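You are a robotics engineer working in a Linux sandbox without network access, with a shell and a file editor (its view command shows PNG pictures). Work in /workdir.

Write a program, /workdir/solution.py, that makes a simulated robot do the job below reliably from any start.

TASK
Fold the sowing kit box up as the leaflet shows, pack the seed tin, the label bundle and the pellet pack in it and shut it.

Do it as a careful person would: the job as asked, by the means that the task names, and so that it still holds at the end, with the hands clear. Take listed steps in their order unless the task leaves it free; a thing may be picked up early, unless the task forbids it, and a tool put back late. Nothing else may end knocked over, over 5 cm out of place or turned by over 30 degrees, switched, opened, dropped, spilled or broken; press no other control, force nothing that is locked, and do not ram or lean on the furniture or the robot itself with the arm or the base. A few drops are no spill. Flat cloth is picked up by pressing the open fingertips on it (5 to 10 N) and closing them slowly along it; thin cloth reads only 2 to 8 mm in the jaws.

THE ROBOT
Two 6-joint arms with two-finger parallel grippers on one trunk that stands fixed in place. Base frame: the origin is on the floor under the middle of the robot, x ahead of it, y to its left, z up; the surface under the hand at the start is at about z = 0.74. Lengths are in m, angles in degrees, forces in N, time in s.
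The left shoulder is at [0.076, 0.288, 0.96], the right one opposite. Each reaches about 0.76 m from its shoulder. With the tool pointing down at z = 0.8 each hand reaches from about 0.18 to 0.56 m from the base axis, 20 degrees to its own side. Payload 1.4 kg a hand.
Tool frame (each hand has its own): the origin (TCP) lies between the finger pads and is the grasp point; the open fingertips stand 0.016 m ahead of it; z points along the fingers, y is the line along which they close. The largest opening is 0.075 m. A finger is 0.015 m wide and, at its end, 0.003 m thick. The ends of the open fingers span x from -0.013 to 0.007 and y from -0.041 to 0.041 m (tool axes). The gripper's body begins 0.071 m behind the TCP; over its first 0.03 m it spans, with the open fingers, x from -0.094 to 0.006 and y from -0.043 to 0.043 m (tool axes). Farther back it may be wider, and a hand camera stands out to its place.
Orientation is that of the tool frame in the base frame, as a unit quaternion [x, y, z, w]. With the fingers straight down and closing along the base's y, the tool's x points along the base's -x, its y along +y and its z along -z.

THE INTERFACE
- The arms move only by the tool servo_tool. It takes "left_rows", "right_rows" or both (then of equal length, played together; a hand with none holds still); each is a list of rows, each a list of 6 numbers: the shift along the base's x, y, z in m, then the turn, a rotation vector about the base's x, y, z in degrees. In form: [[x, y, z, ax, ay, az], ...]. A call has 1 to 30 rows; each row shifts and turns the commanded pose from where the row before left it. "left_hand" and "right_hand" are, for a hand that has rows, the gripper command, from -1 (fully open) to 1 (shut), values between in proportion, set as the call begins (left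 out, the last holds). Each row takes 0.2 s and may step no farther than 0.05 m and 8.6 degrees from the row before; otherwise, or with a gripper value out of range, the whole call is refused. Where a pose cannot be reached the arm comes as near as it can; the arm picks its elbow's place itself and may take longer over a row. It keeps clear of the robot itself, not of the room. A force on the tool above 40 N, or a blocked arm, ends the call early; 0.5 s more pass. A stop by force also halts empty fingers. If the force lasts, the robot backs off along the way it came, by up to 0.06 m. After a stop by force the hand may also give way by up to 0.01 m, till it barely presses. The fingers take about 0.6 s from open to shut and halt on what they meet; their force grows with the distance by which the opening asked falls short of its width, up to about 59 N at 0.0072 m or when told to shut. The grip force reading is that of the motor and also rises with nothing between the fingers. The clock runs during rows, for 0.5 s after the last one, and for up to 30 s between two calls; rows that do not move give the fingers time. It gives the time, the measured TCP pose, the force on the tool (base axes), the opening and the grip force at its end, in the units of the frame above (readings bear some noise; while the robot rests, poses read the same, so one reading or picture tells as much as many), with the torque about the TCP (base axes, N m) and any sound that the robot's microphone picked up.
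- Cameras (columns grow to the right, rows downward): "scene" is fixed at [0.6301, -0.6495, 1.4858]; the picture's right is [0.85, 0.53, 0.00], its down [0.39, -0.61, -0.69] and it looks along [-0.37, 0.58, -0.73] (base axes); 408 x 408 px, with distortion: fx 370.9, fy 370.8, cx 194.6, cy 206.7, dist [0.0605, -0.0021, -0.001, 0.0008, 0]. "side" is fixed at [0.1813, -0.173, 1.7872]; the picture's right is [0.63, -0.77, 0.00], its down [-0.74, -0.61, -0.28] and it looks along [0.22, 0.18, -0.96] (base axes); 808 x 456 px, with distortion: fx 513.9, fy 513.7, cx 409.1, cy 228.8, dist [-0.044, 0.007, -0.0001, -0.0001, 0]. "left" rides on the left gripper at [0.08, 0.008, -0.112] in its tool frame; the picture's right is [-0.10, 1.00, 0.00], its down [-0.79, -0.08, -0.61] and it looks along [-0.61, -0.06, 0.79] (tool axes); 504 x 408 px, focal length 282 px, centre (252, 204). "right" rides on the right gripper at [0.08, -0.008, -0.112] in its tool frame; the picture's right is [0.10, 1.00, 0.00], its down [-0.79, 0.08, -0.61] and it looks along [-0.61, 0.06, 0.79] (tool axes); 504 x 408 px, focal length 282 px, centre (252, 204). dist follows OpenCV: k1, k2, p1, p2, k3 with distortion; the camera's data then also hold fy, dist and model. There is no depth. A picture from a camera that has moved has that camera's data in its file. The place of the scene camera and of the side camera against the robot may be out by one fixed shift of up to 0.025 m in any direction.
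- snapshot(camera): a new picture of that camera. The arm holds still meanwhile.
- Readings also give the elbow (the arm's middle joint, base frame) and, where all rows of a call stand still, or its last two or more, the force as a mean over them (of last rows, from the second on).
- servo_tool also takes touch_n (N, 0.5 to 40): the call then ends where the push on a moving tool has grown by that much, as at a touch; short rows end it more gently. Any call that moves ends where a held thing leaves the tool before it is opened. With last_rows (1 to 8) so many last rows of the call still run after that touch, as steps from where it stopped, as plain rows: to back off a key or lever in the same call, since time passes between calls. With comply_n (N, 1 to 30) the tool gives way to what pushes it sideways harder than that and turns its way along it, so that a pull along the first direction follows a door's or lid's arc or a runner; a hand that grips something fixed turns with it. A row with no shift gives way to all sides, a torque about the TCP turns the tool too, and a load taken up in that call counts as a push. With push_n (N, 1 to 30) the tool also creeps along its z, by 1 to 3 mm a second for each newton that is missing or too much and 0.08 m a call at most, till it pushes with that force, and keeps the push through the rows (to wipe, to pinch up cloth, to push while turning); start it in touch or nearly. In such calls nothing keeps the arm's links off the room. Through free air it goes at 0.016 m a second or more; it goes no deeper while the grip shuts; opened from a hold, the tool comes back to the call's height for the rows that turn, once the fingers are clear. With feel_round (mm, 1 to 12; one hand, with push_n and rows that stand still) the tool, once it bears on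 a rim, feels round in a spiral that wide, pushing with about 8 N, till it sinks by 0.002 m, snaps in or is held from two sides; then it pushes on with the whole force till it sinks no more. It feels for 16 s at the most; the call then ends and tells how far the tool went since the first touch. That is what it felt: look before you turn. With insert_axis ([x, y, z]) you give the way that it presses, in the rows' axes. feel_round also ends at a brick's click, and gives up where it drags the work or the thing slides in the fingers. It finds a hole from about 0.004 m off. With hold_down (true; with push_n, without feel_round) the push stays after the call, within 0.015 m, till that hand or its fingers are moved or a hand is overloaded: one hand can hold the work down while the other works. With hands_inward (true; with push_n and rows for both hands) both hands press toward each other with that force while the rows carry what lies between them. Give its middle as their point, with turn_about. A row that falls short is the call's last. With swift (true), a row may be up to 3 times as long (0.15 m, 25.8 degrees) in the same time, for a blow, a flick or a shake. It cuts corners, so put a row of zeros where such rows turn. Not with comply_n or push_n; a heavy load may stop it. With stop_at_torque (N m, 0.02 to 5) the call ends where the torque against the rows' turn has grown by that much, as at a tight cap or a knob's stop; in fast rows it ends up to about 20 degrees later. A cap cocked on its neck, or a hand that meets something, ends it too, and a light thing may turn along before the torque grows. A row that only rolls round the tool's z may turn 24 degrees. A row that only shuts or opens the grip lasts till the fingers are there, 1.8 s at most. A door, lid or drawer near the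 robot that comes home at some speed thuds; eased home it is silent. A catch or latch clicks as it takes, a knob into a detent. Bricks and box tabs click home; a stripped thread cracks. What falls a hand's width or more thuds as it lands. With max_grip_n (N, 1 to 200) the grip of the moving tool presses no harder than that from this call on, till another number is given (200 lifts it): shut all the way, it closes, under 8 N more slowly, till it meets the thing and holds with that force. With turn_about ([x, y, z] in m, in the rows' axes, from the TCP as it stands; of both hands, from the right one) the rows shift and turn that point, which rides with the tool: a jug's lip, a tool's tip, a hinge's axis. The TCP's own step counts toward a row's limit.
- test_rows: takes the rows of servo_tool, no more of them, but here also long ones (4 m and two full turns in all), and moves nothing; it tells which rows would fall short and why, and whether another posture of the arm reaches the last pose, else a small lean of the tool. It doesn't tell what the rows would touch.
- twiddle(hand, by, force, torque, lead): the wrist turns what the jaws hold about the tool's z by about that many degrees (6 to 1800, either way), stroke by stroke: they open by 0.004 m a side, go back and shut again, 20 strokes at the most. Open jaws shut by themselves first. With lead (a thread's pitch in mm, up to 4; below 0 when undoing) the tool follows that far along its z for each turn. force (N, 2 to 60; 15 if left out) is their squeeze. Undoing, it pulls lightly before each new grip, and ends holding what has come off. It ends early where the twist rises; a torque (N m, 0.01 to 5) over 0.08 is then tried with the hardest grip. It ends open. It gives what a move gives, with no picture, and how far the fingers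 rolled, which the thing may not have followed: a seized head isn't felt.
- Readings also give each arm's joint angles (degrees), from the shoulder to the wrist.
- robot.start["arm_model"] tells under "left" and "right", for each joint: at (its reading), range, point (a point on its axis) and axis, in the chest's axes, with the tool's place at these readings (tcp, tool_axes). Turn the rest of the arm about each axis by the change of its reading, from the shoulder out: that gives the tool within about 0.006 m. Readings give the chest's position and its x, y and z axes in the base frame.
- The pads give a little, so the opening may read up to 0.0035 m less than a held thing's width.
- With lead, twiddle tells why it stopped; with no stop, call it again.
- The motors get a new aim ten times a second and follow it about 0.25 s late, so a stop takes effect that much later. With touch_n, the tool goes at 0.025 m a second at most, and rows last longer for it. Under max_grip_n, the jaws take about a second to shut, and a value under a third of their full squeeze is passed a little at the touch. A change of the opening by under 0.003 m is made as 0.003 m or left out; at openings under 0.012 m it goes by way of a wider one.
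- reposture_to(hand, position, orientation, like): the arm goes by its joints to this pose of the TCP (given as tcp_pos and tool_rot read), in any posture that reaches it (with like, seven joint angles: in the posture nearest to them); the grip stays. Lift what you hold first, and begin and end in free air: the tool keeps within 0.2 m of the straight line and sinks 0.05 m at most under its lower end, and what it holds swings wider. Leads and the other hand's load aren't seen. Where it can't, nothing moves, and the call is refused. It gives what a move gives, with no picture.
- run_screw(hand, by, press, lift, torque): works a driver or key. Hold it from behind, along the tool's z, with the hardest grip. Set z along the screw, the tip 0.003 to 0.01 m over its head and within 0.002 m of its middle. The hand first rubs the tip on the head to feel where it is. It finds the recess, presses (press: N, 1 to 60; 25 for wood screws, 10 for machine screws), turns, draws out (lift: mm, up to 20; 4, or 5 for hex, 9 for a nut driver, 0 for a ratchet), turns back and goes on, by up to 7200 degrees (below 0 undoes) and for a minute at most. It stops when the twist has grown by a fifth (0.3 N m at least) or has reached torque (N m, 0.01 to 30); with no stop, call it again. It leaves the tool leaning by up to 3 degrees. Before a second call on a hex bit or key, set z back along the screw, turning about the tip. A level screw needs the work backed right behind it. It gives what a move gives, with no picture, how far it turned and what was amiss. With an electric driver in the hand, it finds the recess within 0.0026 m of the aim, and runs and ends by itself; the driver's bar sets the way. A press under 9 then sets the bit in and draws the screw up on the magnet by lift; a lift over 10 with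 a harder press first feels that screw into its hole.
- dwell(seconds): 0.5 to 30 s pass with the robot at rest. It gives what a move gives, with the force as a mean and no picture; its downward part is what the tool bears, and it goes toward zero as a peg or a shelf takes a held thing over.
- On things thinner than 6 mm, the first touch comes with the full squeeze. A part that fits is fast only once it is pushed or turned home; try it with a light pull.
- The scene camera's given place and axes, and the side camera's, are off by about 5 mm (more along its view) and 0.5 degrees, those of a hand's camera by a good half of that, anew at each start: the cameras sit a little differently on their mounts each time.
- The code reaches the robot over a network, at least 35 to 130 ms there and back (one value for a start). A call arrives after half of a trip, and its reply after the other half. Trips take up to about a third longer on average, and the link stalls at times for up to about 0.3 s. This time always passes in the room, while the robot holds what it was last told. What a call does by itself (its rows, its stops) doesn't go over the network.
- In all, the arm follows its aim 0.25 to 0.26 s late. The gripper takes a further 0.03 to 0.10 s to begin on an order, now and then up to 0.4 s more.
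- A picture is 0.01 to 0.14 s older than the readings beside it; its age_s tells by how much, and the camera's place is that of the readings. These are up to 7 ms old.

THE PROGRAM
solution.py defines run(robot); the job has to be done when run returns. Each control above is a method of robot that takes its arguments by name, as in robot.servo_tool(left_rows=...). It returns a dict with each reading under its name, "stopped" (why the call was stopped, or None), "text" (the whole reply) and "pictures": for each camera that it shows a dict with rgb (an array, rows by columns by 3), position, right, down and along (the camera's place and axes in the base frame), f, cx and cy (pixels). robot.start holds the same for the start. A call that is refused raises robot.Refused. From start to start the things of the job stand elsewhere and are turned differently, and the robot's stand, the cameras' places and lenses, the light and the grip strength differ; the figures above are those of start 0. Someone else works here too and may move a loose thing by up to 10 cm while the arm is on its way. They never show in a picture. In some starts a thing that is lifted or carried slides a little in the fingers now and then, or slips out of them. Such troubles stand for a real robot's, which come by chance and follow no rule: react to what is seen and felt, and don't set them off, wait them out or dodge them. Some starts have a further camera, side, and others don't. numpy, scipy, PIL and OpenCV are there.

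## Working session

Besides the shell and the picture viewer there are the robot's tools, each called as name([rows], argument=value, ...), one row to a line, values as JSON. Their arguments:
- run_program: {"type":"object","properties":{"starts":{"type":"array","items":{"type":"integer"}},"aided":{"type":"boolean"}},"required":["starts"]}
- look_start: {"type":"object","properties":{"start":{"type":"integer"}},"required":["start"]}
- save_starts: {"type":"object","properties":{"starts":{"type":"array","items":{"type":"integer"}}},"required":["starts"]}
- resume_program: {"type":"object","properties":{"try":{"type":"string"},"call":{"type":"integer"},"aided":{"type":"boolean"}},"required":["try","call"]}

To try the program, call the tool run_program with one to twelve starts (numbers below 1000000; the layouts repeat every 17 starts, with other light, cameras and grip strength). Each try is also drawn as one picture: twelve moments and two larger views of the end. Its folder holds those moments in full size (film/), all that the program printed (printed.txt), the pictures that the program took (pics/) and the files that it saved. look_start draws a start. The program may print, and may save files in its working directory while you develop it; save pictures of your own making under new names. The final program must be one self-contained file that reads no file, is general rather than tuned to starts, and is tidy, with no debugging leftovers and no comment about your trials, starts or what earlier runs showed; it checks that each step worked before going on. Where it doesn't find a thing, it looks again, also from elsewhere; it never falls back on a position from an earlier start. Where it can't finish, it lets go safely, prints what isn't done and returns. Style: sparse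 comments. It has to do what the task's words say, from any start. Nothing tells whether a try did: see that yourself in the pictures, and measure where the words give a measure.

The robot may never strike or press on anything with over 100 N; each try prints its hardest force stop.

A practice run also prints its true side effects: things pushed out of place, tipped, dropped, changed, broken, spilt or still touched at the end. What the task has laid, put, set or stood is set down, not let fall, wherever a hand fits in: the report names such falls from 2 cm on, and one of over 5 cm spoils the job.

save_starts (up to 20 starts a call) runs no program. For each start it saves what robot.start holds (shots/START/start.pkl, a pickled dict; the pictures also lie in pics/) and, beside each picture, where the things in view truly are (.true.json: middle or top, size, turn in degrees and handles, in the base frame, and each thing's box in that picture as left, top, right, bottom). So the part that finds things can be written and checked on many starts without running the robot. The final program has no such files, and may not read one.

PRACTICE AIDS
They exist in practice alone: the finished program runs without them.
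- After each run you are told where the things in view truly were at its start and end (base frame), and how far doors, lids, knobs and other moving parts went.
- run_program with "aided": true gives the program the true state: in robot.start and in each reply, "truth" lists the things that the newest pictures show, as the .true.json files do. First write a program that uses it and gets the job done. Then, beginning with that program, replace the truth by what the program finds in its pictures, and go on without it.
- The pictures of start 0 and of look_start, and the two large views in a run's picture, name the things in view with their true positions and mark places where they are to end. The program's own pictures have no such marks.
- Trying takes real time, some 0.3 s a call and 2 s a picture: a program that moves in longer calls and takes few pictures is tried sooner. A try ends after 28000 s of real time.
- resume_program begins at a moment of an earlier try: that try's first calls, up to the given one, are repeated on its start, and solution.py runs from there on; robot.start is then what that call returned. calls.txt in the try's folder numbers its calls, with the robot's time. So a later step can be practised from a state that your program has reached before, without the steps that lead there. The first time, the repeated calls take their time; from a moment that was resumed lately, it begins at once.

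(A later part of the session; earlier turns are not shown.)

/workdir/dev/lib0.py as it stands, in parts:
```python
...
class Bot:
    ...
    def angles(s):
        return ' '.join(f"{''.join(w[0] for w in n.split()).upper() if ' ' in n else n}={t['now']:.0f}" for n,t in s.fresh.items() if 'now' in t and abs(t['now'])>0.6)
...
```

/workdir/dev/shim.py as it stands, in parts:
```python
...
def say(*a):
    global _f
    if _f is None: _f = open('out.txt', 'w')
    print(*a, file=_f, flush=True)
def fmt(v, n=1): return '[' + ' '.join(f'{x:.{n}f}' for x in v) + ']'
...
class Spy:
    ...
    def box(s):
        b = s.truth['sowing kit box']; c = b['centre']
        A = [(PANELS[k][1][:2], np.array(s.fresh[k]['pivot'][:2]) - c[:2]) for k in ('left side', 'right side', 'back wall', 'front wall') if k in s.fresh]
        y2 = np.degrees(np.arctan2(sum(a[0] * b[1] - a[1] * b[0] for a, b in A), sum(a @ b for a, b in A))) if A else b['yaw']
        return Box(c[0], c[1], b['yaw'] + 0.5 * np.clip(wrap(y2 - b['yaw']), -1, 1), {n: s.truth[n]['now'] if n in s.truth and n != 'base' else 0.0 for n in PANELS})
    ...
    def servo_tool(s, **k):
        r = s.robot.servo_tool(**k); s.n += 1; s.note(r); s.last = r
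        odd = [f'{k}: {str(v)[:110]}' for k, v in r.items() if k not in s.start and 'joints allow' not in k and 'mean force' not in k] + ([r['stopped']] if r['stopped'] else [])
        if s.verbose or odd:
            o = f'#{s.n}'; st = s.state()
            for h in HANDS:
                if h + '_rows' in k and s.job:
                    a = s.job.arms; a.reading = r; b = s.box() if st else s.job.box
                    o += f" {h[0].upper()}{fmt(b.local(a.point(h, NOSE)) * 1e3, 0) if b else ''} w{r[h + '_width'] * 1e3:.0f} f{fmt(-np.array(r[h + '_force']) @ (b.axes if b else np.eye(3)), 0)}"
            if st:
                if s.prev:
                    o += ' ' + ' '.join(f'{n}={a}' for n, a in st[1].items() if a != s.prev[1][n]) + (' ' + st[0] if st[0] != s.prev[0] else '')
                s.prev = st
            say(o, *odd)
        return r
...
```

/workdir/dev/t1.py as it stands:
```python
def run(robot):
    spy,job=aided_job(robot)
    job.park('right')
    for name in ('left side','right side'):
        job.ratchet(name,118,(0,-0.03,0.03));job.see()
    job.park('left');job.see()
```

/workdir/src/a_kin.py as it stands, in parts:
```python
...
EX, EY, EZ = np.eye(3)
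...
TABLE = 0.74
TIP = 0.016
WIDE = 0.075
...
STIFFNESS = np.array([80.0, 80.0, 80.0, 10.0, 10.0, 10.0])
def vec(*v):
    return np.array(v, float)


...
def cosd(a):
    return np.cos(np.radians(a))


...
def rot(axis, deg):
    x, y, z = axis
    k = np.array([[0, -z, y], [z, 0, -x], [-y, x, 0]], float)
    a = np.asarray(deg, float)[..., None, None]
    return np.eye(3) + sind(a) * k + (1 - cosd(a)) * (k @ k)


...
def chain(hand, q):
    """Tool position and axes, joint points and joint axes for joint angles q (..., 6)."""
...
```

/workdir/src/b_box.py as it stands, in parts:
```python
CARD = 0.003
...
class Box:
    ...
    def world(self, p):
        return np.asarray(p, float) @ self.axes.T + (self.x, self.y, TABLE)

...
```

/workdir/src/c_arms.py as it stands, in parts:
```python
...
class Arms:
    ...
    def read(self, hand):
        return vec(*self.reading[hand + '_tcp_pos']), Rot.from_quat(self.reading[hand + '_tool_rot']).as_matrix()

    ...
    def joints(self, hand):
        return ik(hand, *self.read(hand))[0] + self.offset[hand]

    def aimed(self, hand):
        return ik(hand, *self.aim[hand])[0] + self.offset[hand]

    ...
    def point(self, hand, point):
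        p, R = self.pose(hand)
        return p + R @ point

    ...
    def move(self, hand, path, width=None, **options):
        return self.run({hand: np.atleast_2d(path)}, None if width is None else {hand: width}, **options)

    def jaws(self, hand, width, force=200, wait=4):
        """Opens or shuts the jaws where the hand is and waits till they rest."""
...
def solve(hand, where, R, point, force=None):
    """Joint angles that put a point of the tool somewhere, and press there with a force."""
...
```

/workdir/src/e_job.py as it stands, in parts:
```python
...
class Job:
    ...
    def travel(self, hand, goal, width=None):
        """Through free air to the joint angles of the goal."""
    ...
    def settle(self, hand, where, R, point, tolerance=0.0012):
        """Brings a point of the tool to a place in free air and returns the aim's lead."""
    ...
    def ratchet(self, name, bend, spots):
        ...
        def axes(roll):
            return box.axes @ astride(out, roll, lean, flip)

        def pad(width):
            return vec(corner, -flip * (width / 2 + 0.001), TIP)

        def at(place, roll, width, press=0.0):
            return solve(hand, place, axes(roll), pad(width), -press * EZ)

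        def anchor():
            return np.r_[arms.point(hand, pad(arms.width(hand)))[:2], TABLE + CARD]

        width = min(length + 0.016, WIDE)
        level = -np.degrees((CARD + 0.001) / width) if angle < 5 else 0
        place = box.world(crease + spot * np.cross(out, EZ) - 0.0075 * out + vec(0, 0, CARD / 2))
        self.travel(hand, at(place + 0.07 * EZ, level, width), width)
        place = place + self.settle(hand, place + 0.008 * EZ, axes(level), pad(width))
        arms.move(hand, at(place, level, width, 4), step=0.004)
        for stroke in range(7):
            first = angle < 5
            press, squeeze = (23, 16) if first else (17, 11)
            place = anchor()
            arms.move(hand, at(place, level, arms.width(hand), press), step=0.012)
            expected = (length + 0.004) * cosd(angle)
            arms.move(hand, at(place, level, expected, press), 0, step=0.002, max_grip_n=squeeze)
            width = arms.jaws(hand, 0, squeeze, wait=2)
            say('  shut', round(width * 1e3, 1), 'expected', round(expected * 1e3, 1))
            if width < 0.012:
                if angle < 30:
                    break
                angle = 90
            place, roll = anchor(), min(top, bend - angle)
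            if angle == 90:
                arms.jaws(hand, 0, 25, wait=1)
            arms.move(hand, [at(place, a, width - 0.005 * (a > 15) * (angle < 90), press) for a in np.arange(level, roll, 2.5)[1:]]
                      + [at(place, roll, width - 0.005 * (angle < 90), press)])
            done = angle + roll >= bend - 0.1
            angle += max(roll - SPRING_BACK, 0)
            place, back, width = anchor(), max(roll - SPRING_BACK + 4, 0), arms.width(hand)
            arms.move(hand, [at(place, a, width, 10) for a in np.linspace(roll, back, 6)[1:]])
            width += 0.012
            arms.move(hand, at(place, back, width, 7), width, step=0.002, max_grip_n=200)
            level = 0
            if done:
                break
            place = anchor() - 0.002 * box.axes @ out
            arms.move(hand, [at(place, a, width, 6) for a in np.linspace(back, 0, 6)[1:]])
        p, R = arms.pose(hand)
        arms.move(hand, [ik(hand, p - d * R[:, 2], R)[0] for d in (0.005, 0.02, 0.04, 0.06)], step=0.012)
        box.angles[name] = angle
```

resume_program(try="runs/017_start0", call=44, aided=true)

```text
start 0: the program ran to its end; ended at 203 s after 31 calls; force stops 1, the hardest at 42 N; side effects: kit box is still touched; kit box left side is still touched; picture: runs/018_start0/film.png
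truly, at the start (base frame, m): sowing kit box middle [0.406, 0.093, 0.741], turned 16.0 degrees; seed tin middle [0.613, -0.158, 0.75], turned 118.0 degrees; sowing kit box inside top [0.406, 0.094, 0.743], turned 16.0 degrees; label bundle middle [0.431, -0.2, 0.749], turned -17.0 degrees; pellet pack middle [0.342, -0.332, 0.75], turned -178.0 degrees; sowing kit box left side middle [0.305, 0.063, 0.741], turned to -0.0 degrees (shut 90.0, open 0.0); sowing kit box left back ear middle [0.277, 0.159, 0.741], turned to 0.0 degrees (shut 90.0, open 0.0); sowing kit box left front ear middle [0.334, -0.036, 0.741], turned to -0.0 degrees (shut 90.0, open 0.0); sowing kit box back wall middle [0.378, 0.189, 0.741], turned to -0.0 degrees (shut 90.0, open 0.0); sowing kit box front wall middle [0.435, -0.004, 0.741], turned to -0.0 degrees (shut 90.0, open 0.0); sowing kit box wall top middle [0.442, -0.03, 0.741], turned to -0.0 degrees (shut 90.0, open 0.0); sowing kit box inner wall middle [0.45, -0.056, 0.741], turned to 0.0 degrees (shut 90.0, open 0.0); sowing kit box right side middle [0.508, 0.122, 0.741], turned to -0.0 degrees (shut 90.0, open 0.0); sowing kit box left lid wing middle [0.258, 0.257, 0.741], turned to 0.0 degrees (shut 90.0, open 0.0); sowing kit box lid middle [0.351, 0.281, 0.741], turned to 0.0 degrees (shut 90.0, open 0.0); sowing kit box right back ear middle [0.479, 0.218, 0.741], turned to 0.0 degrees (shut 90.0, open 0.0)
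truly, at the end (base frame, m): sowing kit box middle [0.411, 0.1, 0.741], turned 16.0 degrees; seed tin middle [0.613, -0.158, 0.75], turned 118.0 degrees; sowing kit box inside top [0.411, 0.102, 0.743], turned 16.0 degrees; label bundle middle [0.431, -0.2, 0.749], turned -17.0 degrees; pellet pack middle [0.342, -0.332, 0.75], turned -178.0 degrees; sowing kit box left side middle [0.333, 0.078, 0.766], turned to 90.4 degrees (shut 90.0, open 0.0); sowing kit box left back ear middle [0.305, 0.174, 0.765], turned to -1.2 degrees (shut 90.0, open 0.0); sowing kit box left front ear middle [0.361, -0.021, 0.766], turned to -1.2 degrees (shut 90.0, open 0.0); sowing kit box back wall middle [0.383, 0.197, 0.742], turned to 0.1 degrees (shut 90.0, open 0.0); sowing kit box front wall middle [0.439, 0.003, 0.742], turned to 0.1 degrees (shut 90.0, open 0.0); sowing kit box wall top middle [0.447, -0.023, 0.742], turned to -0.0 degrees (shut 90.0, open 0.0); sowing kit box inner wall middle [0.454, -0.049, 0.742], turned to -0.0 degrees (shut 90.0, open 0.0); sowing kit box right side middle [0.513, 0.13, 0.742], turned to 0.7 degrees (shut 90.0, open 0.0); sowing kit box left lid wing middle [0.264, 0.265, 0.742], turned to 0.2 degrees (shut 90.0, open 0.0); sowing kit box lid middle [0.357, 0.289, 0.742], turned to -0.1 degrees (shut 90.0, open 0.0); sowing kit box right back ear middle [0.485, 0.226, 0.742], turned to 0.5 degrees (shut 90.0, open 0.0)
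truly, parts that move: sowing kit box left side turns from 90 (shut) to 0 (open) degrees: -0 at the start, -0 to 135.8 on the way, 90.4 at the end; sowing kit box left back ear turns from 90 (shut) to 0 (open) degrees: 0 at the start, -2.7 to 0.1 on the way, -1.2 at the end; sowing kit box left front ear turns from 90 (shut) to 0 (open) degrees: -0 at the start, -2.7 to 0.1 on the way, -1.2 at the end; sowing kit box back wall turns from 90 (shut) to 0 (open) degrees: -0 at the start, -0.4 to 1.8 on the way, 0.1 at the end; sowing kit box front wall turns from 90 (shut) to 0 (open) degrees: -0 at the start, -0 to 0.7 on the way, 0.1 at the end; sowing kit box wall top turns from 90 (shut) to 0 (open) degrees: -0 at the start, -0 to -0 on the way, -0 at the end; sowing kit box inner wall turns from 90 (shut) to 0 (open) degrees: 0 at the start, 0 to 0 on the way, -0 at the end; sowing kit box right side turns from 90 (shut) to 0 (open) degrees: -0 at the start, -0 to 0.8 on the way, 0.7 at the end
```

```bash
cd /workdir; ./o
```

```text
== box 398 90 16.0 LS=113
#2 L[-79 3 1] w2 f[4 4 -32]
116.5 [1.06, -0.46, -0.25]
#3 L[-82 -2 7] w2 f[1 -1 -2] LS=95 box 393 91 16.1 stops so far: 1, the hardest at 42 N stopped in row 15 (left hand): the force on the tool passed its limit at 42 N (the readings are from after the stop); the commanded pose is n stopped in row 15 (left hand): the force on the tool passed its limit at 42 N (the readings are from after the stop); the commanded pose is now the measured one
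#4 L[-89 1 4] w20 f[0 -0 -20] LS=69 box 396 91 16.7 stops so far: 1, the hardest at 42 N
#5 L[-99 1 5] w40 f[2 -2 -21]  stops so far: 1, the hardest at 42 N
#6 L[-107 1 5] w55 f[3 -1 -21]  stops so far: 1, the hardest at 42 N
rest 68.6
#7 L[-84 1 4] w12 f[1 -3 -19] LS=79 stops so far: 1, the hardest at 42 N
#8 L[-81 1 4] w2 f[0 -1 -19] LS=90 stops so far: 1, the hardest at 42 N
#9 L[-81 1 4] w2 f[2 -0 -20]  stops so far: 1, the hardest at 42 N
#10 L[-79 2 3] w4 f[6 1 -21] LS=126 RS=1 box 404 93 14.2 stops so far: 1, the hardest at 42 N
125.6 [0.83, -1.55, 0.15]
#11 L[-84 -1 6] w2 f[1 -3 -21] LS=89 box 405 96 15.8 stops so far: 1, the hardest at 42 N
#12 L[-92 -1 4] w20 f[0 -1 -19] LS=73 box 405 96 15.9 stops so far: 1, the hardest at 42 N
#13 L[-102 -0 4] w40 f[-0 -1 -19]  box 405 96 16.0 stops so far: 1, the hardest at 42 N
#14 L[-109 -0 3] w55 f[1 -1 -20]  stops so far: 1, the hardest at 42 N
rest 72.9
#15 L[-80 0 4] w2 f[3 -1 -19] LS=91 box 403 95 15.2 stops so far: 1, the hardest at 42 N
#16 L[-81 0 4] w2 f[1 0 -19] LS=90 stops so far: 1, the hardest at 42 N
#17 L[-81 0 4] w2 f[1 -1 -19]  box 403 95 15.3 stops so far: 1, the hardest at 42 N
#18 L[-80 3 4] w7 f[8 1 -24] LS=134 box 411 97 13.8 stops so far: 1, the hardest at 42 N
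135.8 [1.23, -2.24, -0.29]
#19 L[-83 -1 6] w2 f[-1 -3 -21] LS=88 LFE=-1 LBE=-1 box 413 101 16.2 stops so far: 1, the hardest at 42 N
#20 L[-91 1 4] w20 f[-0 -1 -17] LS=81 box 414 101 16.2 stops so far: 1, the hardest at 42 N
#21 L[-101 0 4] w40 f[0 -0 -17]  stops so far: 1, the hardest at 42 N
#22 L[-109 0 3] w56 f[-2 -2 -18]  stops so far: 1, the hardest at 42 N
rest 80.6
#23 L[-80 2 4] w3 f[1 1 -15] LS=92 box 411 100 16.0 stops so far: 1, the hardest at 42 N
#24 L[-81 1 4] w2 f[1 -1 -20] LS=90 stops so far: 1, the hardest at 42 N
#25 L[-81 1 4] w2 f[2 -1 -20]  stops so far: 1, the hardest at 42 N
```

```bash
cd /workdir; python - <<'EOF'
s=open('src/e_job.py').read()
i=s.index("        def anchor():")
s=s[:i]+'''        def anchor():
            return np.r_[arms.point(hand, pad(arms.width(hand)))[:2], TABLE + CARD]

        outward = box.axes @ out
        width = min(length + 0.018, WIDE)
        place = box.world(crease + spot * np.cross(out, EZ) - 0.009 * out + vec(0, 0, CARD / 2))
        self.travel(hand, at(place + 0.07 * EZ, 0, width), width)
        while angle < 42:
            level = -np.degrees((CARD + 0.001) / width) if angle < 5 else 0
            press, squeeze = (22, 16) if angle < 5 else (18, 12)
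            place = place + self.settle(hand, place + 0.007 * EZ, axes(level), pad(width))
            arms.move(hand, at(place, level, width, 2), step=0.004)
            place = anchor()
            arms.move(hand, at(place, level, width, press), step=0.012)
            expected = length * cosd(angle) + 0.006
            arms.move(hand, at(place, level, expected, press), 0, step=0.002, max_grip_n=squeeze)
            held = arms.jaws(hand, 0, squeeze, wait=2)
            say('  shut', round(held * 1e3, 1), 'expected', round(expected * 1e3, 1))
            if held > 0.02:
                place, rolls = anchor(), np.arange(top, level, -2.5)[::-1]
                arms.move(hand, [at(place, a, held - 0.007 * a / top, press) for a in rolls])
                angle = 0.7 * (angle + top - 22)
                arms.move(hand, at(anchor(), top, width, 5), width, step=0.003, max_grip_n=200)
            else:
                angle = 50
                arms.move(hand, at(anchor(), 0, width, 5), width, step=0.004, max_grip_n=200)
            place = anchor() - 0.006 * outward
            arms.move(hand, [at(place + 0.01 * EZ, a, width) for a in np.linspace(top * (held > 0.02), 0, 9)])
        hinge = place + 0.005 * outward - CARD / 2 * EZ
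        depth = 0.013

        def turned(roll, press):
            return solve(hand, hinge + depth * -axes(roll)[:, 2] / cosd(lean) ** 0 , axes(roll), vec(corner, 0, TIP), -press * EZ)

        arms.move(hand, at(hinge + depth * EZ, 0, width), step=0.01)
        arms.move(hand, turned(0, 0), 0, step=0.004, max_grip_n=15)
        arms.jaws(hand, 0, 30, wait=2)
        arms.move(hand, turned(0, 6))
        for a0, a1 in ((0, 20), (20, 30), (30, 40), (40, 50), (50, 58)):
            if a1 > top + 7: break
            arms.move(hand, [turned(a, 8) for a in np.linspace(a0, a1, 5)[1:]])
            q = arms.joints(hand); p, R, J, A = chain(hand, q)
            JJ = np.r_[np.cross(A, hinge - J).T, A.T]
            say('   wrench', fmt(np.linalg.solve(JJ.T, STIFFNESS * np.radians(arms.aimed(hand) - q))[3:] @ box.axes, 2))
            roll = a1
        arms.move(hand, [turned(a, 3) for a in np.linspace(roll, 0, 12)])
        arms.move(hand, at(hinge + depth * EZ - 0.008 * outward, 0, 0.05), 0.05, step=0.003, max_grip_n=200)
        arms.move(hand, at(hinge + 0.07 * EZ - 0.008 * outward, 0, 0.05), step=0.012)
        box.angles[name] = angle
'''
s=s.replace("hinge + depth * -axes(roll)[:, 2] / cosd(lean) ** 0 ,","hinge + depth * rot(np.cross(outward, EZ), roll) @ EZ,")
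open('src/e_job.py','w').write(s)
s=open('dev/shim.py').read()
s=s.replace("and 'mean force' not in k] + ([r['stopped']] if r['stopped'] else [])","and 'mean force' not in k and 'so far' not in k]")
open('dev/shim.py','w').write(s)
EOF
./mk dev/t1.py
```

```text
row out of reach, call 57 left [  6.  76.  56.  88. -29. -81.] -0.4
row out of reach, call 58 left [  6.  75.  56.  94. -30. -80.] -6.0
dry ok, calls 105
```

run_program(starts=[0], aided=true)

```text
start 0: the program ran to its end; ended at 206 s after 108 calls; force stops 0; side effects: none; picture: runs/019_start0/film.png
truly, at the start (base frame, m): sowing kit box middle [0.406, 0.093, 0.741], turned 16.0 degrees; seed tin middle [0.613, -0.158, 0.75], turned 118.0 degrees; sowing kit box inside top [0.406, 0.094, 0.743], turned 16.0 degrees; label bundle middle [0.431, -0.2, 0.749], turned -17.0 degrees; pellet pack middle [0.342, -0.332, 0.75], turned -178.0 degrees; sowing kit box left side middle [0.305, 0.063, 0.741], turned to -0.0 degrees (shut 90.0, open 0.0); sowing kit box left back ear middle [0.277, 0.159, 0.741], turned to 0.0 degrees (shut 90.0, open 0.0); sowing kit box left front ear middle [0.334, -0.036, 0.741], turned to -0.0 degrees (shut 90.0, open 0.0); sowing kit box back wall middle [0.378, 0.189, 0.741], turned to -0.0 degrees (shut 90.0, open 0.0); sowing kit box front wall middle [0.435, -0.004, 0.741], turned to -0.0 degrees (shut 90.0, open 0.0); sowing kit box wall top middle [0.442, -0.03, 0.741], turned to -0.0 degrees (shut 90.0, open 0.0); sowing kit box inner wall middle [0.45, -0.056, 0.741], turned to 0.0 degrees (shut 90.0, open 0.0); sowing kit box right side middle [0.508, 0.122, 0.741], turned to -0.0 degrees (shut 90.0, open 0.0); sowing kit box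 left lid wing middle [0.258, 0.257, 0.741], turned to 0.0 degrees (shut 90.0, open 0.0); sowing kit box lid middle [0.351, 0.281, 0.741], turned to 0.0 degrees (shut 90.0, open 0.0); sowing kit box right back ear middle [0.479, 0.218, 0.741], turned to 0.0 degrees (shut 90.0, open 0.0)
truly, at the end (base frame, m): sowing kit box middle [0.404, 0.086, 0.741], turned 15.0 degrees; seed tin middle [0.613, -0.158, 0.75], turned 118.0 degrees; sowing kit box inside top [0.404, 0.087, 0.743], turned 15.0 degrees; label bundle middle [0.431, -0.2, 0.749], turned -17.0 degrees; pellet pack middle [0.342, -0.332, 0.75], turned -178.0 degrees; sowing kit box lid flap middle [0.328, 0.363, 0.742], turned to 0.0 degrees (shut 90.0, open 0.0); sowing kit box lid middle [0.352, 0.275, 0.742], turned to -0.0 degrees (shut 90.0, open 0.0); sowing kit box right lid wing middle [0.443, 0.303, 0.742], turned to 0.0 degrees (shut 90.0, open 0.0); sowing kit box left lid wing middle [0.26, 0.253, 0.742], turned to 0.2 degrees (shut 90.0, open 0.0); sowing kit box right back ear middle [0.463, 0.205, 0.765], turned to -5.2 degrees (shut 90.0, open 0.0); sowing kit box back wall middle [0.378, 0.183, 0.742], turned to 0.0 degrees (shut 90.0, open 0.0); sowing kit box left back ear middle [0.291, 0.159, 0.764], turned to -1.1 degrees (shut 90.0, open 0.0); sowing kit box right side middle [0.487, 0.108, 0.765], turned to 79.9 degrees (shut 90.0, open 0.0); sowing kit box left side middle [0.318, 0.062, 0.764], turned to 71.5 degrees (shut 90.0, open 0.0); leaflet middle [0.672, 0.172, 0.873], turned -79.0 degrees; sowing kit box inner wall middle [0.445, -0.064, 0.742], turned to -0.0 degrees (shut 90.0, open 0.0)
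truly, parts that move: sowing kit box left side turns from 90 (shut) to 0 (open) degrees: -0 at the start, -0 to 136.6 on the way, 71.5 at the end; sowing kit box left back ear turns from 90 (shut) to 0 (open) degrees: 0 at the start, -1.2 to 0.1 on the way, -1.1 at the end; sowing kit box left front ear turns from 90 (shut) to 0 (open) degrees: -0 at the start, -1.2 to 0.1 on the way, -1.2 at the end; sowing kit box back wall turns from 90 (shut) to 0 (open) degrees: -0 at the start, -0.1 to 1.3 on the way, 0 at the end; sowing kit box front wall turns from 90 (shut) to 0 (open) degrees: -0 at the start, -0 to 0.6 on the way, 0 at the end; sowing kit box wall top turns from 90 (shut) to 0 (open) degrees: -0 at the start, -0.1 to -0 on the way, -0.1 at the end; sowing kit box inner wall turns from 90 (shut) to 0 (open) degrees: 0 at the start, 0 to 0 on the way, -0 at the end; sowing kit box right side turns from 90 (shut) to 0 (open) degrees: -0 at the start, -0 to 144.8 on the way, 79.9 at the end
```

```bash
cd /workdir; ./o | grep -v '^#[0-9]* [LR]\[[^]]*\] w[0-9]* f\[[^]]*\] *$'
```

```text
== box 406 93 16.3 
ratchet left side left -1 -20 0 45
#8 L[-114 3 2] w67 f[-2 0 -22]  box 406 93 16.2
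#9 L[-108 4 2] w52 f[0 1 -21]  box 403 92 16.9
  shut 52.5 expected 54.8
#12 L[-96 3 18] w43 f[3 1 -22] LS=47 box 403 92 16.7
#13 L[-106 2 29] w66 f[-0 -0 -5] LS=18
#14 L[-112 5 13] w66 f[0 -1 0]  box 404 92 16.7
#18 L[-106 5 4] w47 f[-0 0 -20]  box 402 92 16.1
  shut 47.0 expected 52.9
#21 L[-95 6 18] w42 f[3 -1 -18] LS=64
#22 L[-105 5 29] w66 f[-0 1 -4] LS=30
#23 L[-112 6 14] w66 f[-2 1 1]  box 404 92 16.1
#28 L[-105 12 4] w42 f[2 -0 -17]  box 402 91 16.0
  shut 41.1 expected 49.3
#31 L[-92 13 16] w38 f[1 -1 -18] LS=78
#32 L[-104 13 29] w67 f[0 1 -4] LS=37 box 403 91 16.1
#33 L[-110 15 13] w67 f[-1 1 0]  box 404 91 15.9
#39 L[-102 17 4] w41 f[0 -1 -20]  box 402 90 15.1
#40 L[-100 18 4] w30 f[-0 -1 -17] LS=52 box 402 90 15.2
#41 L[-89 17 4] w9 f[-0 -1 -18] LS=78 box 400 91 16.0
#42 L[-87 17 4] w3 f[-2 0 -15] LS=84 box 400 91 16.1
#43 L[-86 17 4] w3 f[-1 -1 -16]  box 399 91 16.1
  shut 3.3 expected 45.8
#44 L[-116 15 6] w67 f[1 -1 -6] LS=44 box 400 91 16.1
#45 L[-109 17 13] w67 f[0 -1 1]  box 399 91 16.1
#47 L[-102 16 17] w28 f[1 -1 -1] LS=43 box 421 100 17.9
#48 L[-96 15 27] w10 f[1 -4 -11] LS=68 box 423 100 18.2
#49 L[-85 15 29] w2 f[0 -0 -9] LS=86 box 421 94 16.9
#51 L[-85 17 28] w2 f[0 -4 -12]  box 421 93 16.9
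#52 L[-76 17 26] w2 f[-1 -2 -14] LS=106
   wrench [-0.09 0.00 0.14]
#53 L[-71 17 24] w2 f[-2 -2 -14] LS=116
   wrench [0.48 1.03 -0.40]
#54 L[-68 17 21] w2 f[-3 -3 -14] LS=126
   wrench [-0.42 -0.46 0.48]
#55 L[-65 18 18] w2 f[-7 1 -12] LS=137 LFE=-1 LBE=-1 box 416 91 16.8
   wrench [-0.21 -0.41 0.47]
#56 L[-81 16 29] w2 f[1 -3 -13] LS=92 box 403 87 16.8
#57 L[-98 23 14] w50 f[0 0 1] LS=72
== box 403 87 16.8 LS=72 LFE=-1 LBE=-1
ratchet right side left 1 0 -0.03 52
#67 L[103 28 -1] w53 f[-1 1 -21]  box 408 88 16.8
  shut 52.5 expected 54.8
#70 L[93 31 19] w43 f[2 1 -22] RS=54 box 406 87 16.8
#71 L[102 28 32] w67 f[-1 1 -5] RS=23
#73 L[111 26 14] w67 f[3 -3 -0]  box 406 88 16.7
#78 L[102 26 1] w48 f[1 -1 -17]  box 406 88 16.9
  shut 47.4 expected 51.5
#81 L[91 27 19] w40 f[1 -1 -20] FW=1 RS=78 box 405 87 16.8
#82 L[101 27 33] w67 f[-0 -1 -6] RS=38
#83 L[109 26 14] w67 f[0 -2 0]  box 404 87 16.9
#85 L[110 25 4] w67 f[0 -0 -2] FW=0
#87 L[95 25 1] w39 f[-1 2 -18] FW=1 RS=46 box 406 87 16.9
#88 L[83 27 1] w11 f[3 -0 -19] RS=80
#89 L[82 27 1] w8 f[2 -0 -18] RS=85
  shut 7.8 expected 45.6
#91 L[111 27 3] w67 f[1 -0 -5] RS=45 box 405 87 16.9
#94 L[102 28 11] w31 f[-4 3 0] FW=0 RS=44 box 382 82 15.8
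#95 L[84 29 19] w2 f[3 -3 -2] RS=88 box 393 84 16.8
#96 L[84 30 19] w2 f[1 -0 -2] RS=87
#98 L[77 29 18] w2 f[1 -1 -14] RS=107
   wrench [-1.26 -1.88 -0.68]
#99 L[74 30 17] w2 f[6 -1 -15] RS=117 box 393 84 16.2
   wrench [-1.48 -1.97 -1.18]
#100 L[71 29 15] w2 f[3 -1 -12] RS=129 box 397 85 16.0
   wrench [-0.63 -1.04 -0.78]
#101 L[68 30 13] w2 f[4 -2 -12] RS=139 RFE=-3 RBE=-3 box 401 85 15.7
   wrench [-0.41 -1.12 -0.79]
#102 L[66 30 12] w3 f[4 -0 -13] RS=145 RFE=-17 RBE=-17 box 402 86 15.2
   wrench [-0.11 -1.72 -0.81]
#103 L[82 31 20] w2 f[1 0 -4] BW=1 RS=91 RFE=-5 RBE=-5 box 404 86 15.1 tilt1
#104 L[95 29 15] w50 f[-1 1 1] BW=0 RS=80 box 404 86 15.2
== box 404 86 15.2 LS=72 LFE=-1 LBE=-1 RS=80 RFE=-5 RBE=-5
#107 L[42 296 243] w50 f[-2 -1 -1]  box 404 86 15.1
== box 404 86 15.1 LS=72 LFE=-1 LBE=-1 RS=80 RFE=-5 RBE=-5
```

```bash
cd /workdir; ls; ls src dev runs; cat mk o; wc -l src/*.py dev/*.py
```

```text
dev
mk
o
pics
runs
shots
solution.py
src
start0
tr.py
dev:
col.py
dry.py
e1.py
e2.py
e3.py
e4.py
e5.py
e6.py
feas.py
fit0.py
fit1.py
fit2.py
geo.py
hs.py
jl.py
kin.py
kin0.py
lib0.py
mont.py
poses.json
res.pkl
shim.py
t1.py
t2.py
top.py

runs:
002_start0
003_start0
004_start0
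005_start0
006_start0
007_start0
008_start0
009_start0
010_start0
011_start0
012_start0
013_start0
014_start0
015_start0
016_start0
017_start0
018_start0
019_start0

src:
a_kin.py
b_box.py
c_arms.py
e_job.py
#!/bin/bash
cd /workdir; cat src/*.py dev/shim.py "$1" > solution.py; python dev/dry.py ${2:-0}
#!/bin/bash
cat $(ls -d /workdir/runs/* | tail -1)/out.txt
  153 src/a_kin.py
   91 src/b_box.py
   94 src/c_arms.py
  171 src/e_job.py
   28 dev/col.py
   28 dev/dry.py
   16 dev/e1.py
   25 dev/e2.py
   25 dev/e3.py
   30 dev/e4.py
   30 dev/e5.py
   27 dev/e6.py
   20 dev/feas.py
   28 dev/fit0.py
   70 dev/fit1.py
   38 dev/fit2.py
   29 dev/geo.py
   17 dev/hs.py
    6 dev/jl.py
   24 dev/kin.py
   15 dev/kin0.py
  146 dev/lib0.py
   14 dev/mont.py
   57 dev/shim.py
    6 dev/t1.py
   16 dev/t2.py
   15 dev/top.py
 1219 total
```

```bash
cd /workdir; cat src/a_kin.py src/b_box.py src/c_arms.py
```

```text
import itertools

import cv2
import numpy as np
from scipy.ndimage import gaussian_filter, map_coordinates
from scipy.optimize import least_squares
from scipy.spatial.transform import Rotation as Rot

HANDS = ('left', 'right')
SIDE = {'left': 1, 'right': -1}
OTHER = {'left': 'right', 'right': 'left'}
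EX, EY, EZ = np.eye(3)
DOWN = np.diag([-1.0, 1.0, -1.0])
TABLE = 0.74
TIP = 0.016
WIDE = 0.075
WRIST = np.array([0.044, 0.0, 0.1663])
LIMITS = np.array([[-148, 148], [-88, 118], [2, 175], [-88, 88], [-88, 88], [-118, 118]])
STIFFNESS = np.array([80.0, 80.0, 80.0, 10.0, 10.0, 10.0])


def vec(*v):
    return np.array(v, float)


def unit(v):
    v = np.asarray(v, float)
    return v / np.linalg.norm(v, axis=-1, keepdims=True)


def sind(a):
    return np.sin(np.radians(a))


def cosd(a):
    return np.cos(np.radians(a))


def wrap(a, period=360):
    return (a + period / 2) % period - period / 2


def rot(axis, deg):
    x, y, z = axis
    k = np.array([[0, -z, y], [z, 0, -x], [-y, x, 0]], float)
    a = np.asarray(deg, float)[..., None, None]
    return np.eye(3) + sind(a) * k + (1 - cosd(a)) * (k @ k)


def rotvec(R):
    return Rot.from_matrix(R).as_rotvec(degrees=True)


def apply(R, v):
    return (R @ np.asarray(v, float)[..., None])[..., 0]


def shoulder(hand):
    return vec(0.06, 0.3 * SIDE[hand], 0.96)


def chain(hand, q):
    """Tool position and axes, joint points and joint axes for joint angles q (..., 6)."""
    q = np.asarray(q, float)
    p = np.broadcast_to(shoulder(hand), q.shape[:-1] + (3,))
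    R = np.eye(3)
    points, axes = [], []
    links = ((EZ, 0, (0.02, 0, 0)), (EY, 0, (0, 0, 0.264)), (EY, -90, (0.245, 0, 0.06)),
             (EY, -90, (0, 0, -0.074)), (EX, 0, (0, 0, 0)), (EZ, 0, DOWN @ WRIST))
    for i, (axis, zero, link) in enumerate(links):
        R = R @ rot(axis, q[..., i] + zero)
        points.append(p)
        axes.append(R @ axis)
        p = p + R @ np.array(link, float)
    return p, R @ DOWN, np.stack(points, -2), np.stack(axes, -2)


def fk(hand, q):
    return chain(hand, q)[:2]


def ik(hand, p, R):
    """Joint angles for a tool pose, and how far (degrees) they stay from their limits."""
    w = p - R @ WRIST - shoulder(hand)
    turn = np.degrees(np.arctan2(w[..., 1], w[..., 0]))
    M = rot(EZ, -turn) @ R @ DOWN
    pitch = np.degrees(np.arctan2(M[..., 0, 2], M[..., 2, 2]))
    lean = np.degrees(np.arcsin(np.clip(-M[..., 1, 2], -1, 1)))
    roll = np.degrees(np.arctan2(M[..., 1, 0], M[..., 1, 1]))
    r = np.hypot(w[..., 0], w[..., 1]) - 0.02 + 0.074 * sind(pitch)
    z = w[..., 2] + 0.074 * cosd(pitch)
    upper, fore, d = 0.264, np.hypot(0.245, 0.06), np.hypot(r, z)
    bend = np.arccos(np.clip((d * d - upper ** 2 - fore ** 2) / (2 * upper * fore), -1, 1))
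    lift = np.degrees(np.arctan2(r, z) - np.arctan2(fore * np.sin(bend), upper + fore * np.cos(bend)))
    elbow = np.degrees(bend + np.arctan2(0.06, 0.245))
    q = np.stack([turn, lift, elbow, pitch + 180 - lift - elbow, lean, roll], -1)
    room = np.minimum(q - LIMITS[:, 0], LIMITS[:, 1] - q).min(-1)
    return q, np.minimum(room, (upper + fore - d) * 500)


def jacobian(hand, q, point):
    p, R, points, axes = chain(hand, q)
    return np.cross(axes, p + R @ point - points).T


def hand_spheres(hand, width):
    rows = [(-0.044, 0, -0.10, 0.032), (-0.044, 0, -0.135, 0.032), (-0.044, 0, -0.166, 0.035),
            (-0.078, 0, -0.092, 0.022), (0.085, 0.008 * SIDE[hand], -0.118, 0.026), (0.03, 0, -0.125, 0.012)]
    for s in (-1, 1):
        y = s * width / 2
        rows += [(0.001, y + s * 0.002, 0.010, 0.007), (-0.005, y + s * 0.005, -0.008, 0.013),
                 (-0.008, y + s * 0.012, -0.038, 0.018), (-0.035, y + s * 0.012, -0.042, 0.02),
                 (-0.015, s * 0.03, -0.072, 0.022), (-0.06, s * 0.03, -0.072, 0.022)]
    return np.array(rows)


def arm_spheres(hand, q, width):
    """Spheres (..., n, 4) that wrap the hand and the forearm."""
    p, R, joints, axes = chain(hand, q)
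    s = hand_spheres(hand, width)
    t = vec(0, 0.2, 0.4, 0.6, 0.8, 1)[:, None]
    centres = np.concatenate([p[..., None, :] + s[:, :3] @ np.swapaxes(R, -1, -2),
                              joints[..., 4:5, :] + 0.068 * axes[..., 4:5, :],
                              joints[..., 3:4, :] * (1 - t) + joints[..., 2:3, :] * t], -2)
    radii = np.r_[s[:, 3], 0.043, 0.05, [0.04] * 5]
    return np.concatenate([centres, np.broadcast_to(radii[:, None], centres.shape[:-1] + (1,))], -1)


def sphere_gap(a, b):
    d = np.linalg.norm(a[..., :, None, :3] - b[..., None, :, :3], axis=-1)
    return (d - a[..., :, None, 3] - b[..., None, :, 3]).min((-1, -2))


def trunk_gap(spheres):
    s = spheres[..., :-3, :]
    front = np.where(s[..., 2] - s[..., 3] < 0.87, 0.16, 0.125)
    return (s[..., 0] - s[..., 3] - front).min(-1)


def hand_points(hand, width):
    """Points on the surface of the fingers, the rail, the motor and the camera (tool frame)."""
    rows = []
    for z in np.linspace(TIP, -0.058, 11):
        back = max(-0.004 - 0.9 * (TIP - z), -0.056)
        thick = np.interp(z, (-0.058, -0.04, -0.02, 0, TIP), (0.03, 0.024, 0.015, 0.008, 0.003))
        for x in np.linspace(back, 0.007, 2 + int(-back / 0.012)):
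            rows += [(x, s * (width / 2 + t), z) for s in (-1, 1) for t in (0, thick)]
    rows += itertools.product(np.linspace(-0.08, 0.008, 6), np.linspace(-0.048, 0.048, 7), (-0.062, -0.088))
    rows += itertools.product((-0.094,), (-0.018, 0, 0.018), (-0.075, -0.093, -0.112))
    eye = vec(0.088, 0.008 * SIDE[hand], -0.122)
    rows += [eye + rot(EY, -38) @ d for d in itertools.product((-0.021, 0, 0.021), (-0.021, 0.021), (-0.012, 0.012))]
    rows += [(x, 0, -0.125) for x in (0.01, 0.03, 0.05)]
    return np.array(rows)


CARD = 0.003
SPRING_BACK = 26.0


def mirrored(half):
    return half + [(-x, y) for x, y in half[::-1]]


def blank_panels():
    """Name -> (parent, middle of the crease, outward direction, outline) of the flat blank."""
    panels = {
        'base': (None, (0, 0), (0, 1), mirrored([(81.5, -76.6), (81.5, 76.5)])),
        'front wall': ('base', (0, -76.6), (0, -1), mirrored([(82.5, -124.7), (82.5, -76.6)])),
        'wall top': ('front wall', (0, -124.7), (0, -1), mirrored([(79.5, -131.5), (79.5, -124.7)])),
        'inner wall': ('wall top', (0, -131.5), (0, -1), mirrored([(76.5, -177.8), (79, -131.5)])),
        'back wall': ('base', (0, 76.5), (0, 1), mirrored([(81.5, 76.5), (81.5, 124.3)])),
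        'lid': ('back wall', (0, 124.3), (0, 1), mirrored([(77, 124.3), (77, 267.6)])),
        'lid flap': ('lid', (0, 267.6), (0, 1), mirrored([(73, 267.6), (61, 310.1)])),
    }
    right = {
        'side': ('base', (81.5, 0), (1, 0), [(81.5, -73.3), (130.3, -73.3), (130.3, 73.3), (81.5, 73.3)]),
        'front ear': ('side', (106.8, -73.3), (0, -1),
                      [(85, -133.2), (118, -133.2), (128.5, -115), (128.5, -73.3), (85, -73.3)]),
        'back ear': ('side', (106.8, 73.3), (0, 1), [(85, 73.3), (128.5, 73.3), (128.5, 110), (118, 130), (85, 130)]),
        'lid wing': ('lid', (77, 198), (1, 0), [(77, 132), (86, 134.5), (95, 141), (104, 151), (112, 163),
                                                (117.7, 176), (117.7, 247), (77, 262.5)]),
    }
    for word, s in (('left', -1), ('right', 1)):
        for name, (parent, crease, out, outline) in right.items():
            panels[f'{word} {name}'] = (f'{word} side' if parent == 'side' else parent, (s * crease[0], crease[1]),
                                        (s * out[0], out[1]), [(s * x, y) for x, y in outline[::s]])
    return {name: (parent, vec(*crease, CARD * 500) / 1000, vec(*out, 0), np.array(outline) / 1000)
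            for name, (parent, crease, out, outline) in panels.items()}


PANELS = blank_panels()


class Box:
    """Where the box stands and how far each crease is folded."""

    def __init__(self, x, y, yaw, angles=None):
        self.x, self.y, self.yaw = x, y, yaw
        self.angles = dict.fromkeys(PANELS, 0.0) if angles is None else dict(angles)

    def but(self, **angles):
        return Box(self.x, self.y, self.yaw, {**self.angles, **{k.replace('_', ' '): v for k, v in angles.items()}})

    def bent(self, angles):
        return Box(self.x, self.y, self.yaw, {**self.angles, **angles})

    @property
    def axes(self):
        return rot(EZ, self.yaw)

    def world(self, p):
        return np.asarray(p, float) @ self.axes.T + (self.x, self.y, TABLE)

    def local(self, p):
        return (np.asarray(p, float) - (self.x, self.y, TABLE)) @ self.axes

    def frames(self):
        """Name -> (R, t) that take points of the flat blank to where that panel has them."""
        frames = {}
        for name, (parent, crease, out, _) in PANELS.items():
            if parent is None:
                frames[name] = self.axes, vec(self.x, self.y, TABLE)
            else:
                R, t = frames[parent]
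                fold = rot(np.cross(out, EZ), self.angles[name])
                frames[name] = R @ fold, t + R @ (crease - fold @ crease)
        return frames

    def gap(self, points, skip=()):
        """The least distance from the points to the card."""
        least = np.inf
        for name, (R, t) in self.frames().items():
            if name not in skip:
                outline = PANELS[name][3]
                low, high = np.r_[outline.min(0), 0], np.r_[outline.max(0), CARD]
                p = (points - t) @ R
                d = np.maximum(np.maximum(low - p, p - high), 0)
                least = min(least, np.sqrt((d * d).sum(-1).min()))
        return least


def reach_of(name):
    _, crease, out, outline = PANELS[name]
    return ((outline - crease[:2]) @ out[:2]).max()


class Trouble(Exception):
    pass


class Arms:
    """Both arms, moved along paths of true joint angles."""

    def __init__(self, robot):
        self.robot = robot
        self.reading = robot.start
        self.offset = {h: np.zeros(6) for h in HANDS}
        self.aim = {h: self.read(h) for h in HANDS}

    def read(self, hand):
        return vec(*self.reading[hand + '_tcp_pos']), Rot.from_quat(self.reading[hand + '_tool_rot']).as_matrix()

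    def width(self, hand):
        return self.reading[hand + '_width']

    def joints(self, hand):
        return ik(hand, *self.read(hand))[0] + self.offset[hand]

    def aimed(self, hand):
        return ik(hand, *self.aim[hand])[0] + self.offset[hand]

    def pose(self, hand):
        return fk(hand, self.joints(hand))

    def point(self, hand, point):
        p, R = self.pose(hand)
        return p + R @ point

    def spheres(self, hand):
        return arm_spheres(hand, self.joints(hand), self.width(hand))

    def force(self, hand, point):
        """The force that the hand puts on what it touches, from how far the joints give."""
        q = self.joints(hand)
        weight = 1 / vec(0.5, 0.5, 0.5, 0.07, 0.07, 0.07)
        torque = STIFFNESS * np.radians(self.aimed(hand) - q)
        return np.linalg.lstsq(jacobian(hand, q, point).T * weight[:, None], weight * torque, rcond=None)[0]

    def run(self, paths, widths=None, step=0.03, turn=6.0, **options):
        """Plays the paths together. Returns False where the call ended early or fell short."""
        count = max(len(path) for path in paths.values())
        at = dict(self.aim)
        rows = {h: [] for h in paths}
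        for i in range(count):
            moves = {}
            for h, path in paths.items():
                p, R = fk(h, path[min(i, len(path) - 1)] - self.offset[h])
                moves[h] = np.r_[p - at[h][0], rotvec(R @ at[h][1].T)]
                at[h] = p, R
            size = max(max(np.linalg.norm(m[:3]) / step, np.linalg.norm(m[3:]) / turn) for m in moves.values())
            n = max(int(np.ceil(size - 1e-6)), 1)
            for h, m in moves.items():
                rows[h] += [(m / n).tolist()] * n
        for h, w in (widths or {}).items():
            options[h + '_hand'] = float(np.clip(1 - 2 * w / WIDE, -1, 1))
        for first in range(0, len(rows[h]), 30):
            self.reading = self.robot.servo_tool(**{h + '_rows': r[first:first + 30] for h, r in rows.items()}, **options)
            short = [h for h in paths if self.reading['stopped'] or any(k.startswith(h + ' hand out') for k in self.reading)]
            if short:
                for h in paths:
                    self.aim[h] = self.read(h)
                return False
        self.aim = at
        return True

    def move(self, hand, path, width=None, **options):
        return self.run({hand: np.atleast_2d(path)}, None if width is None else {hand: width}, **options)

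    def jaws(self, hand, width, force=200, wait=4):
        """Opens or shuts the jaws where the hand is and waits till they rest."""
        self.move(hand, [self.aimed(hand)] * wait, width, max_grip_n=force)
        for _ in range(5):
            before = self.width(hand)
            self.move(hand, [self.aimed(hand)])
            if abs(self.width(hand) - before) < 0.0007:
                break
        return self.width(hand)


def solve(hand, where, R, point, force=None):
    """Joint angles that put a point of the tool somewhere, and press there with a force."""
    q = ik(hand, where - R @ point, R)[0]
    if force is not None:
        force = np.broadcast_to(force, q.shape[:-1] + (3,))
        flat = q.reshape(-1, 6)
        torque = [jacobian(hand, a, point).T @ f for a, f in zip(flat, force.reshape(-1, 3))]
        q = q + np.degrees(np.array(torque) / STIFFNESS).reshape(q.shape)
    return q
```

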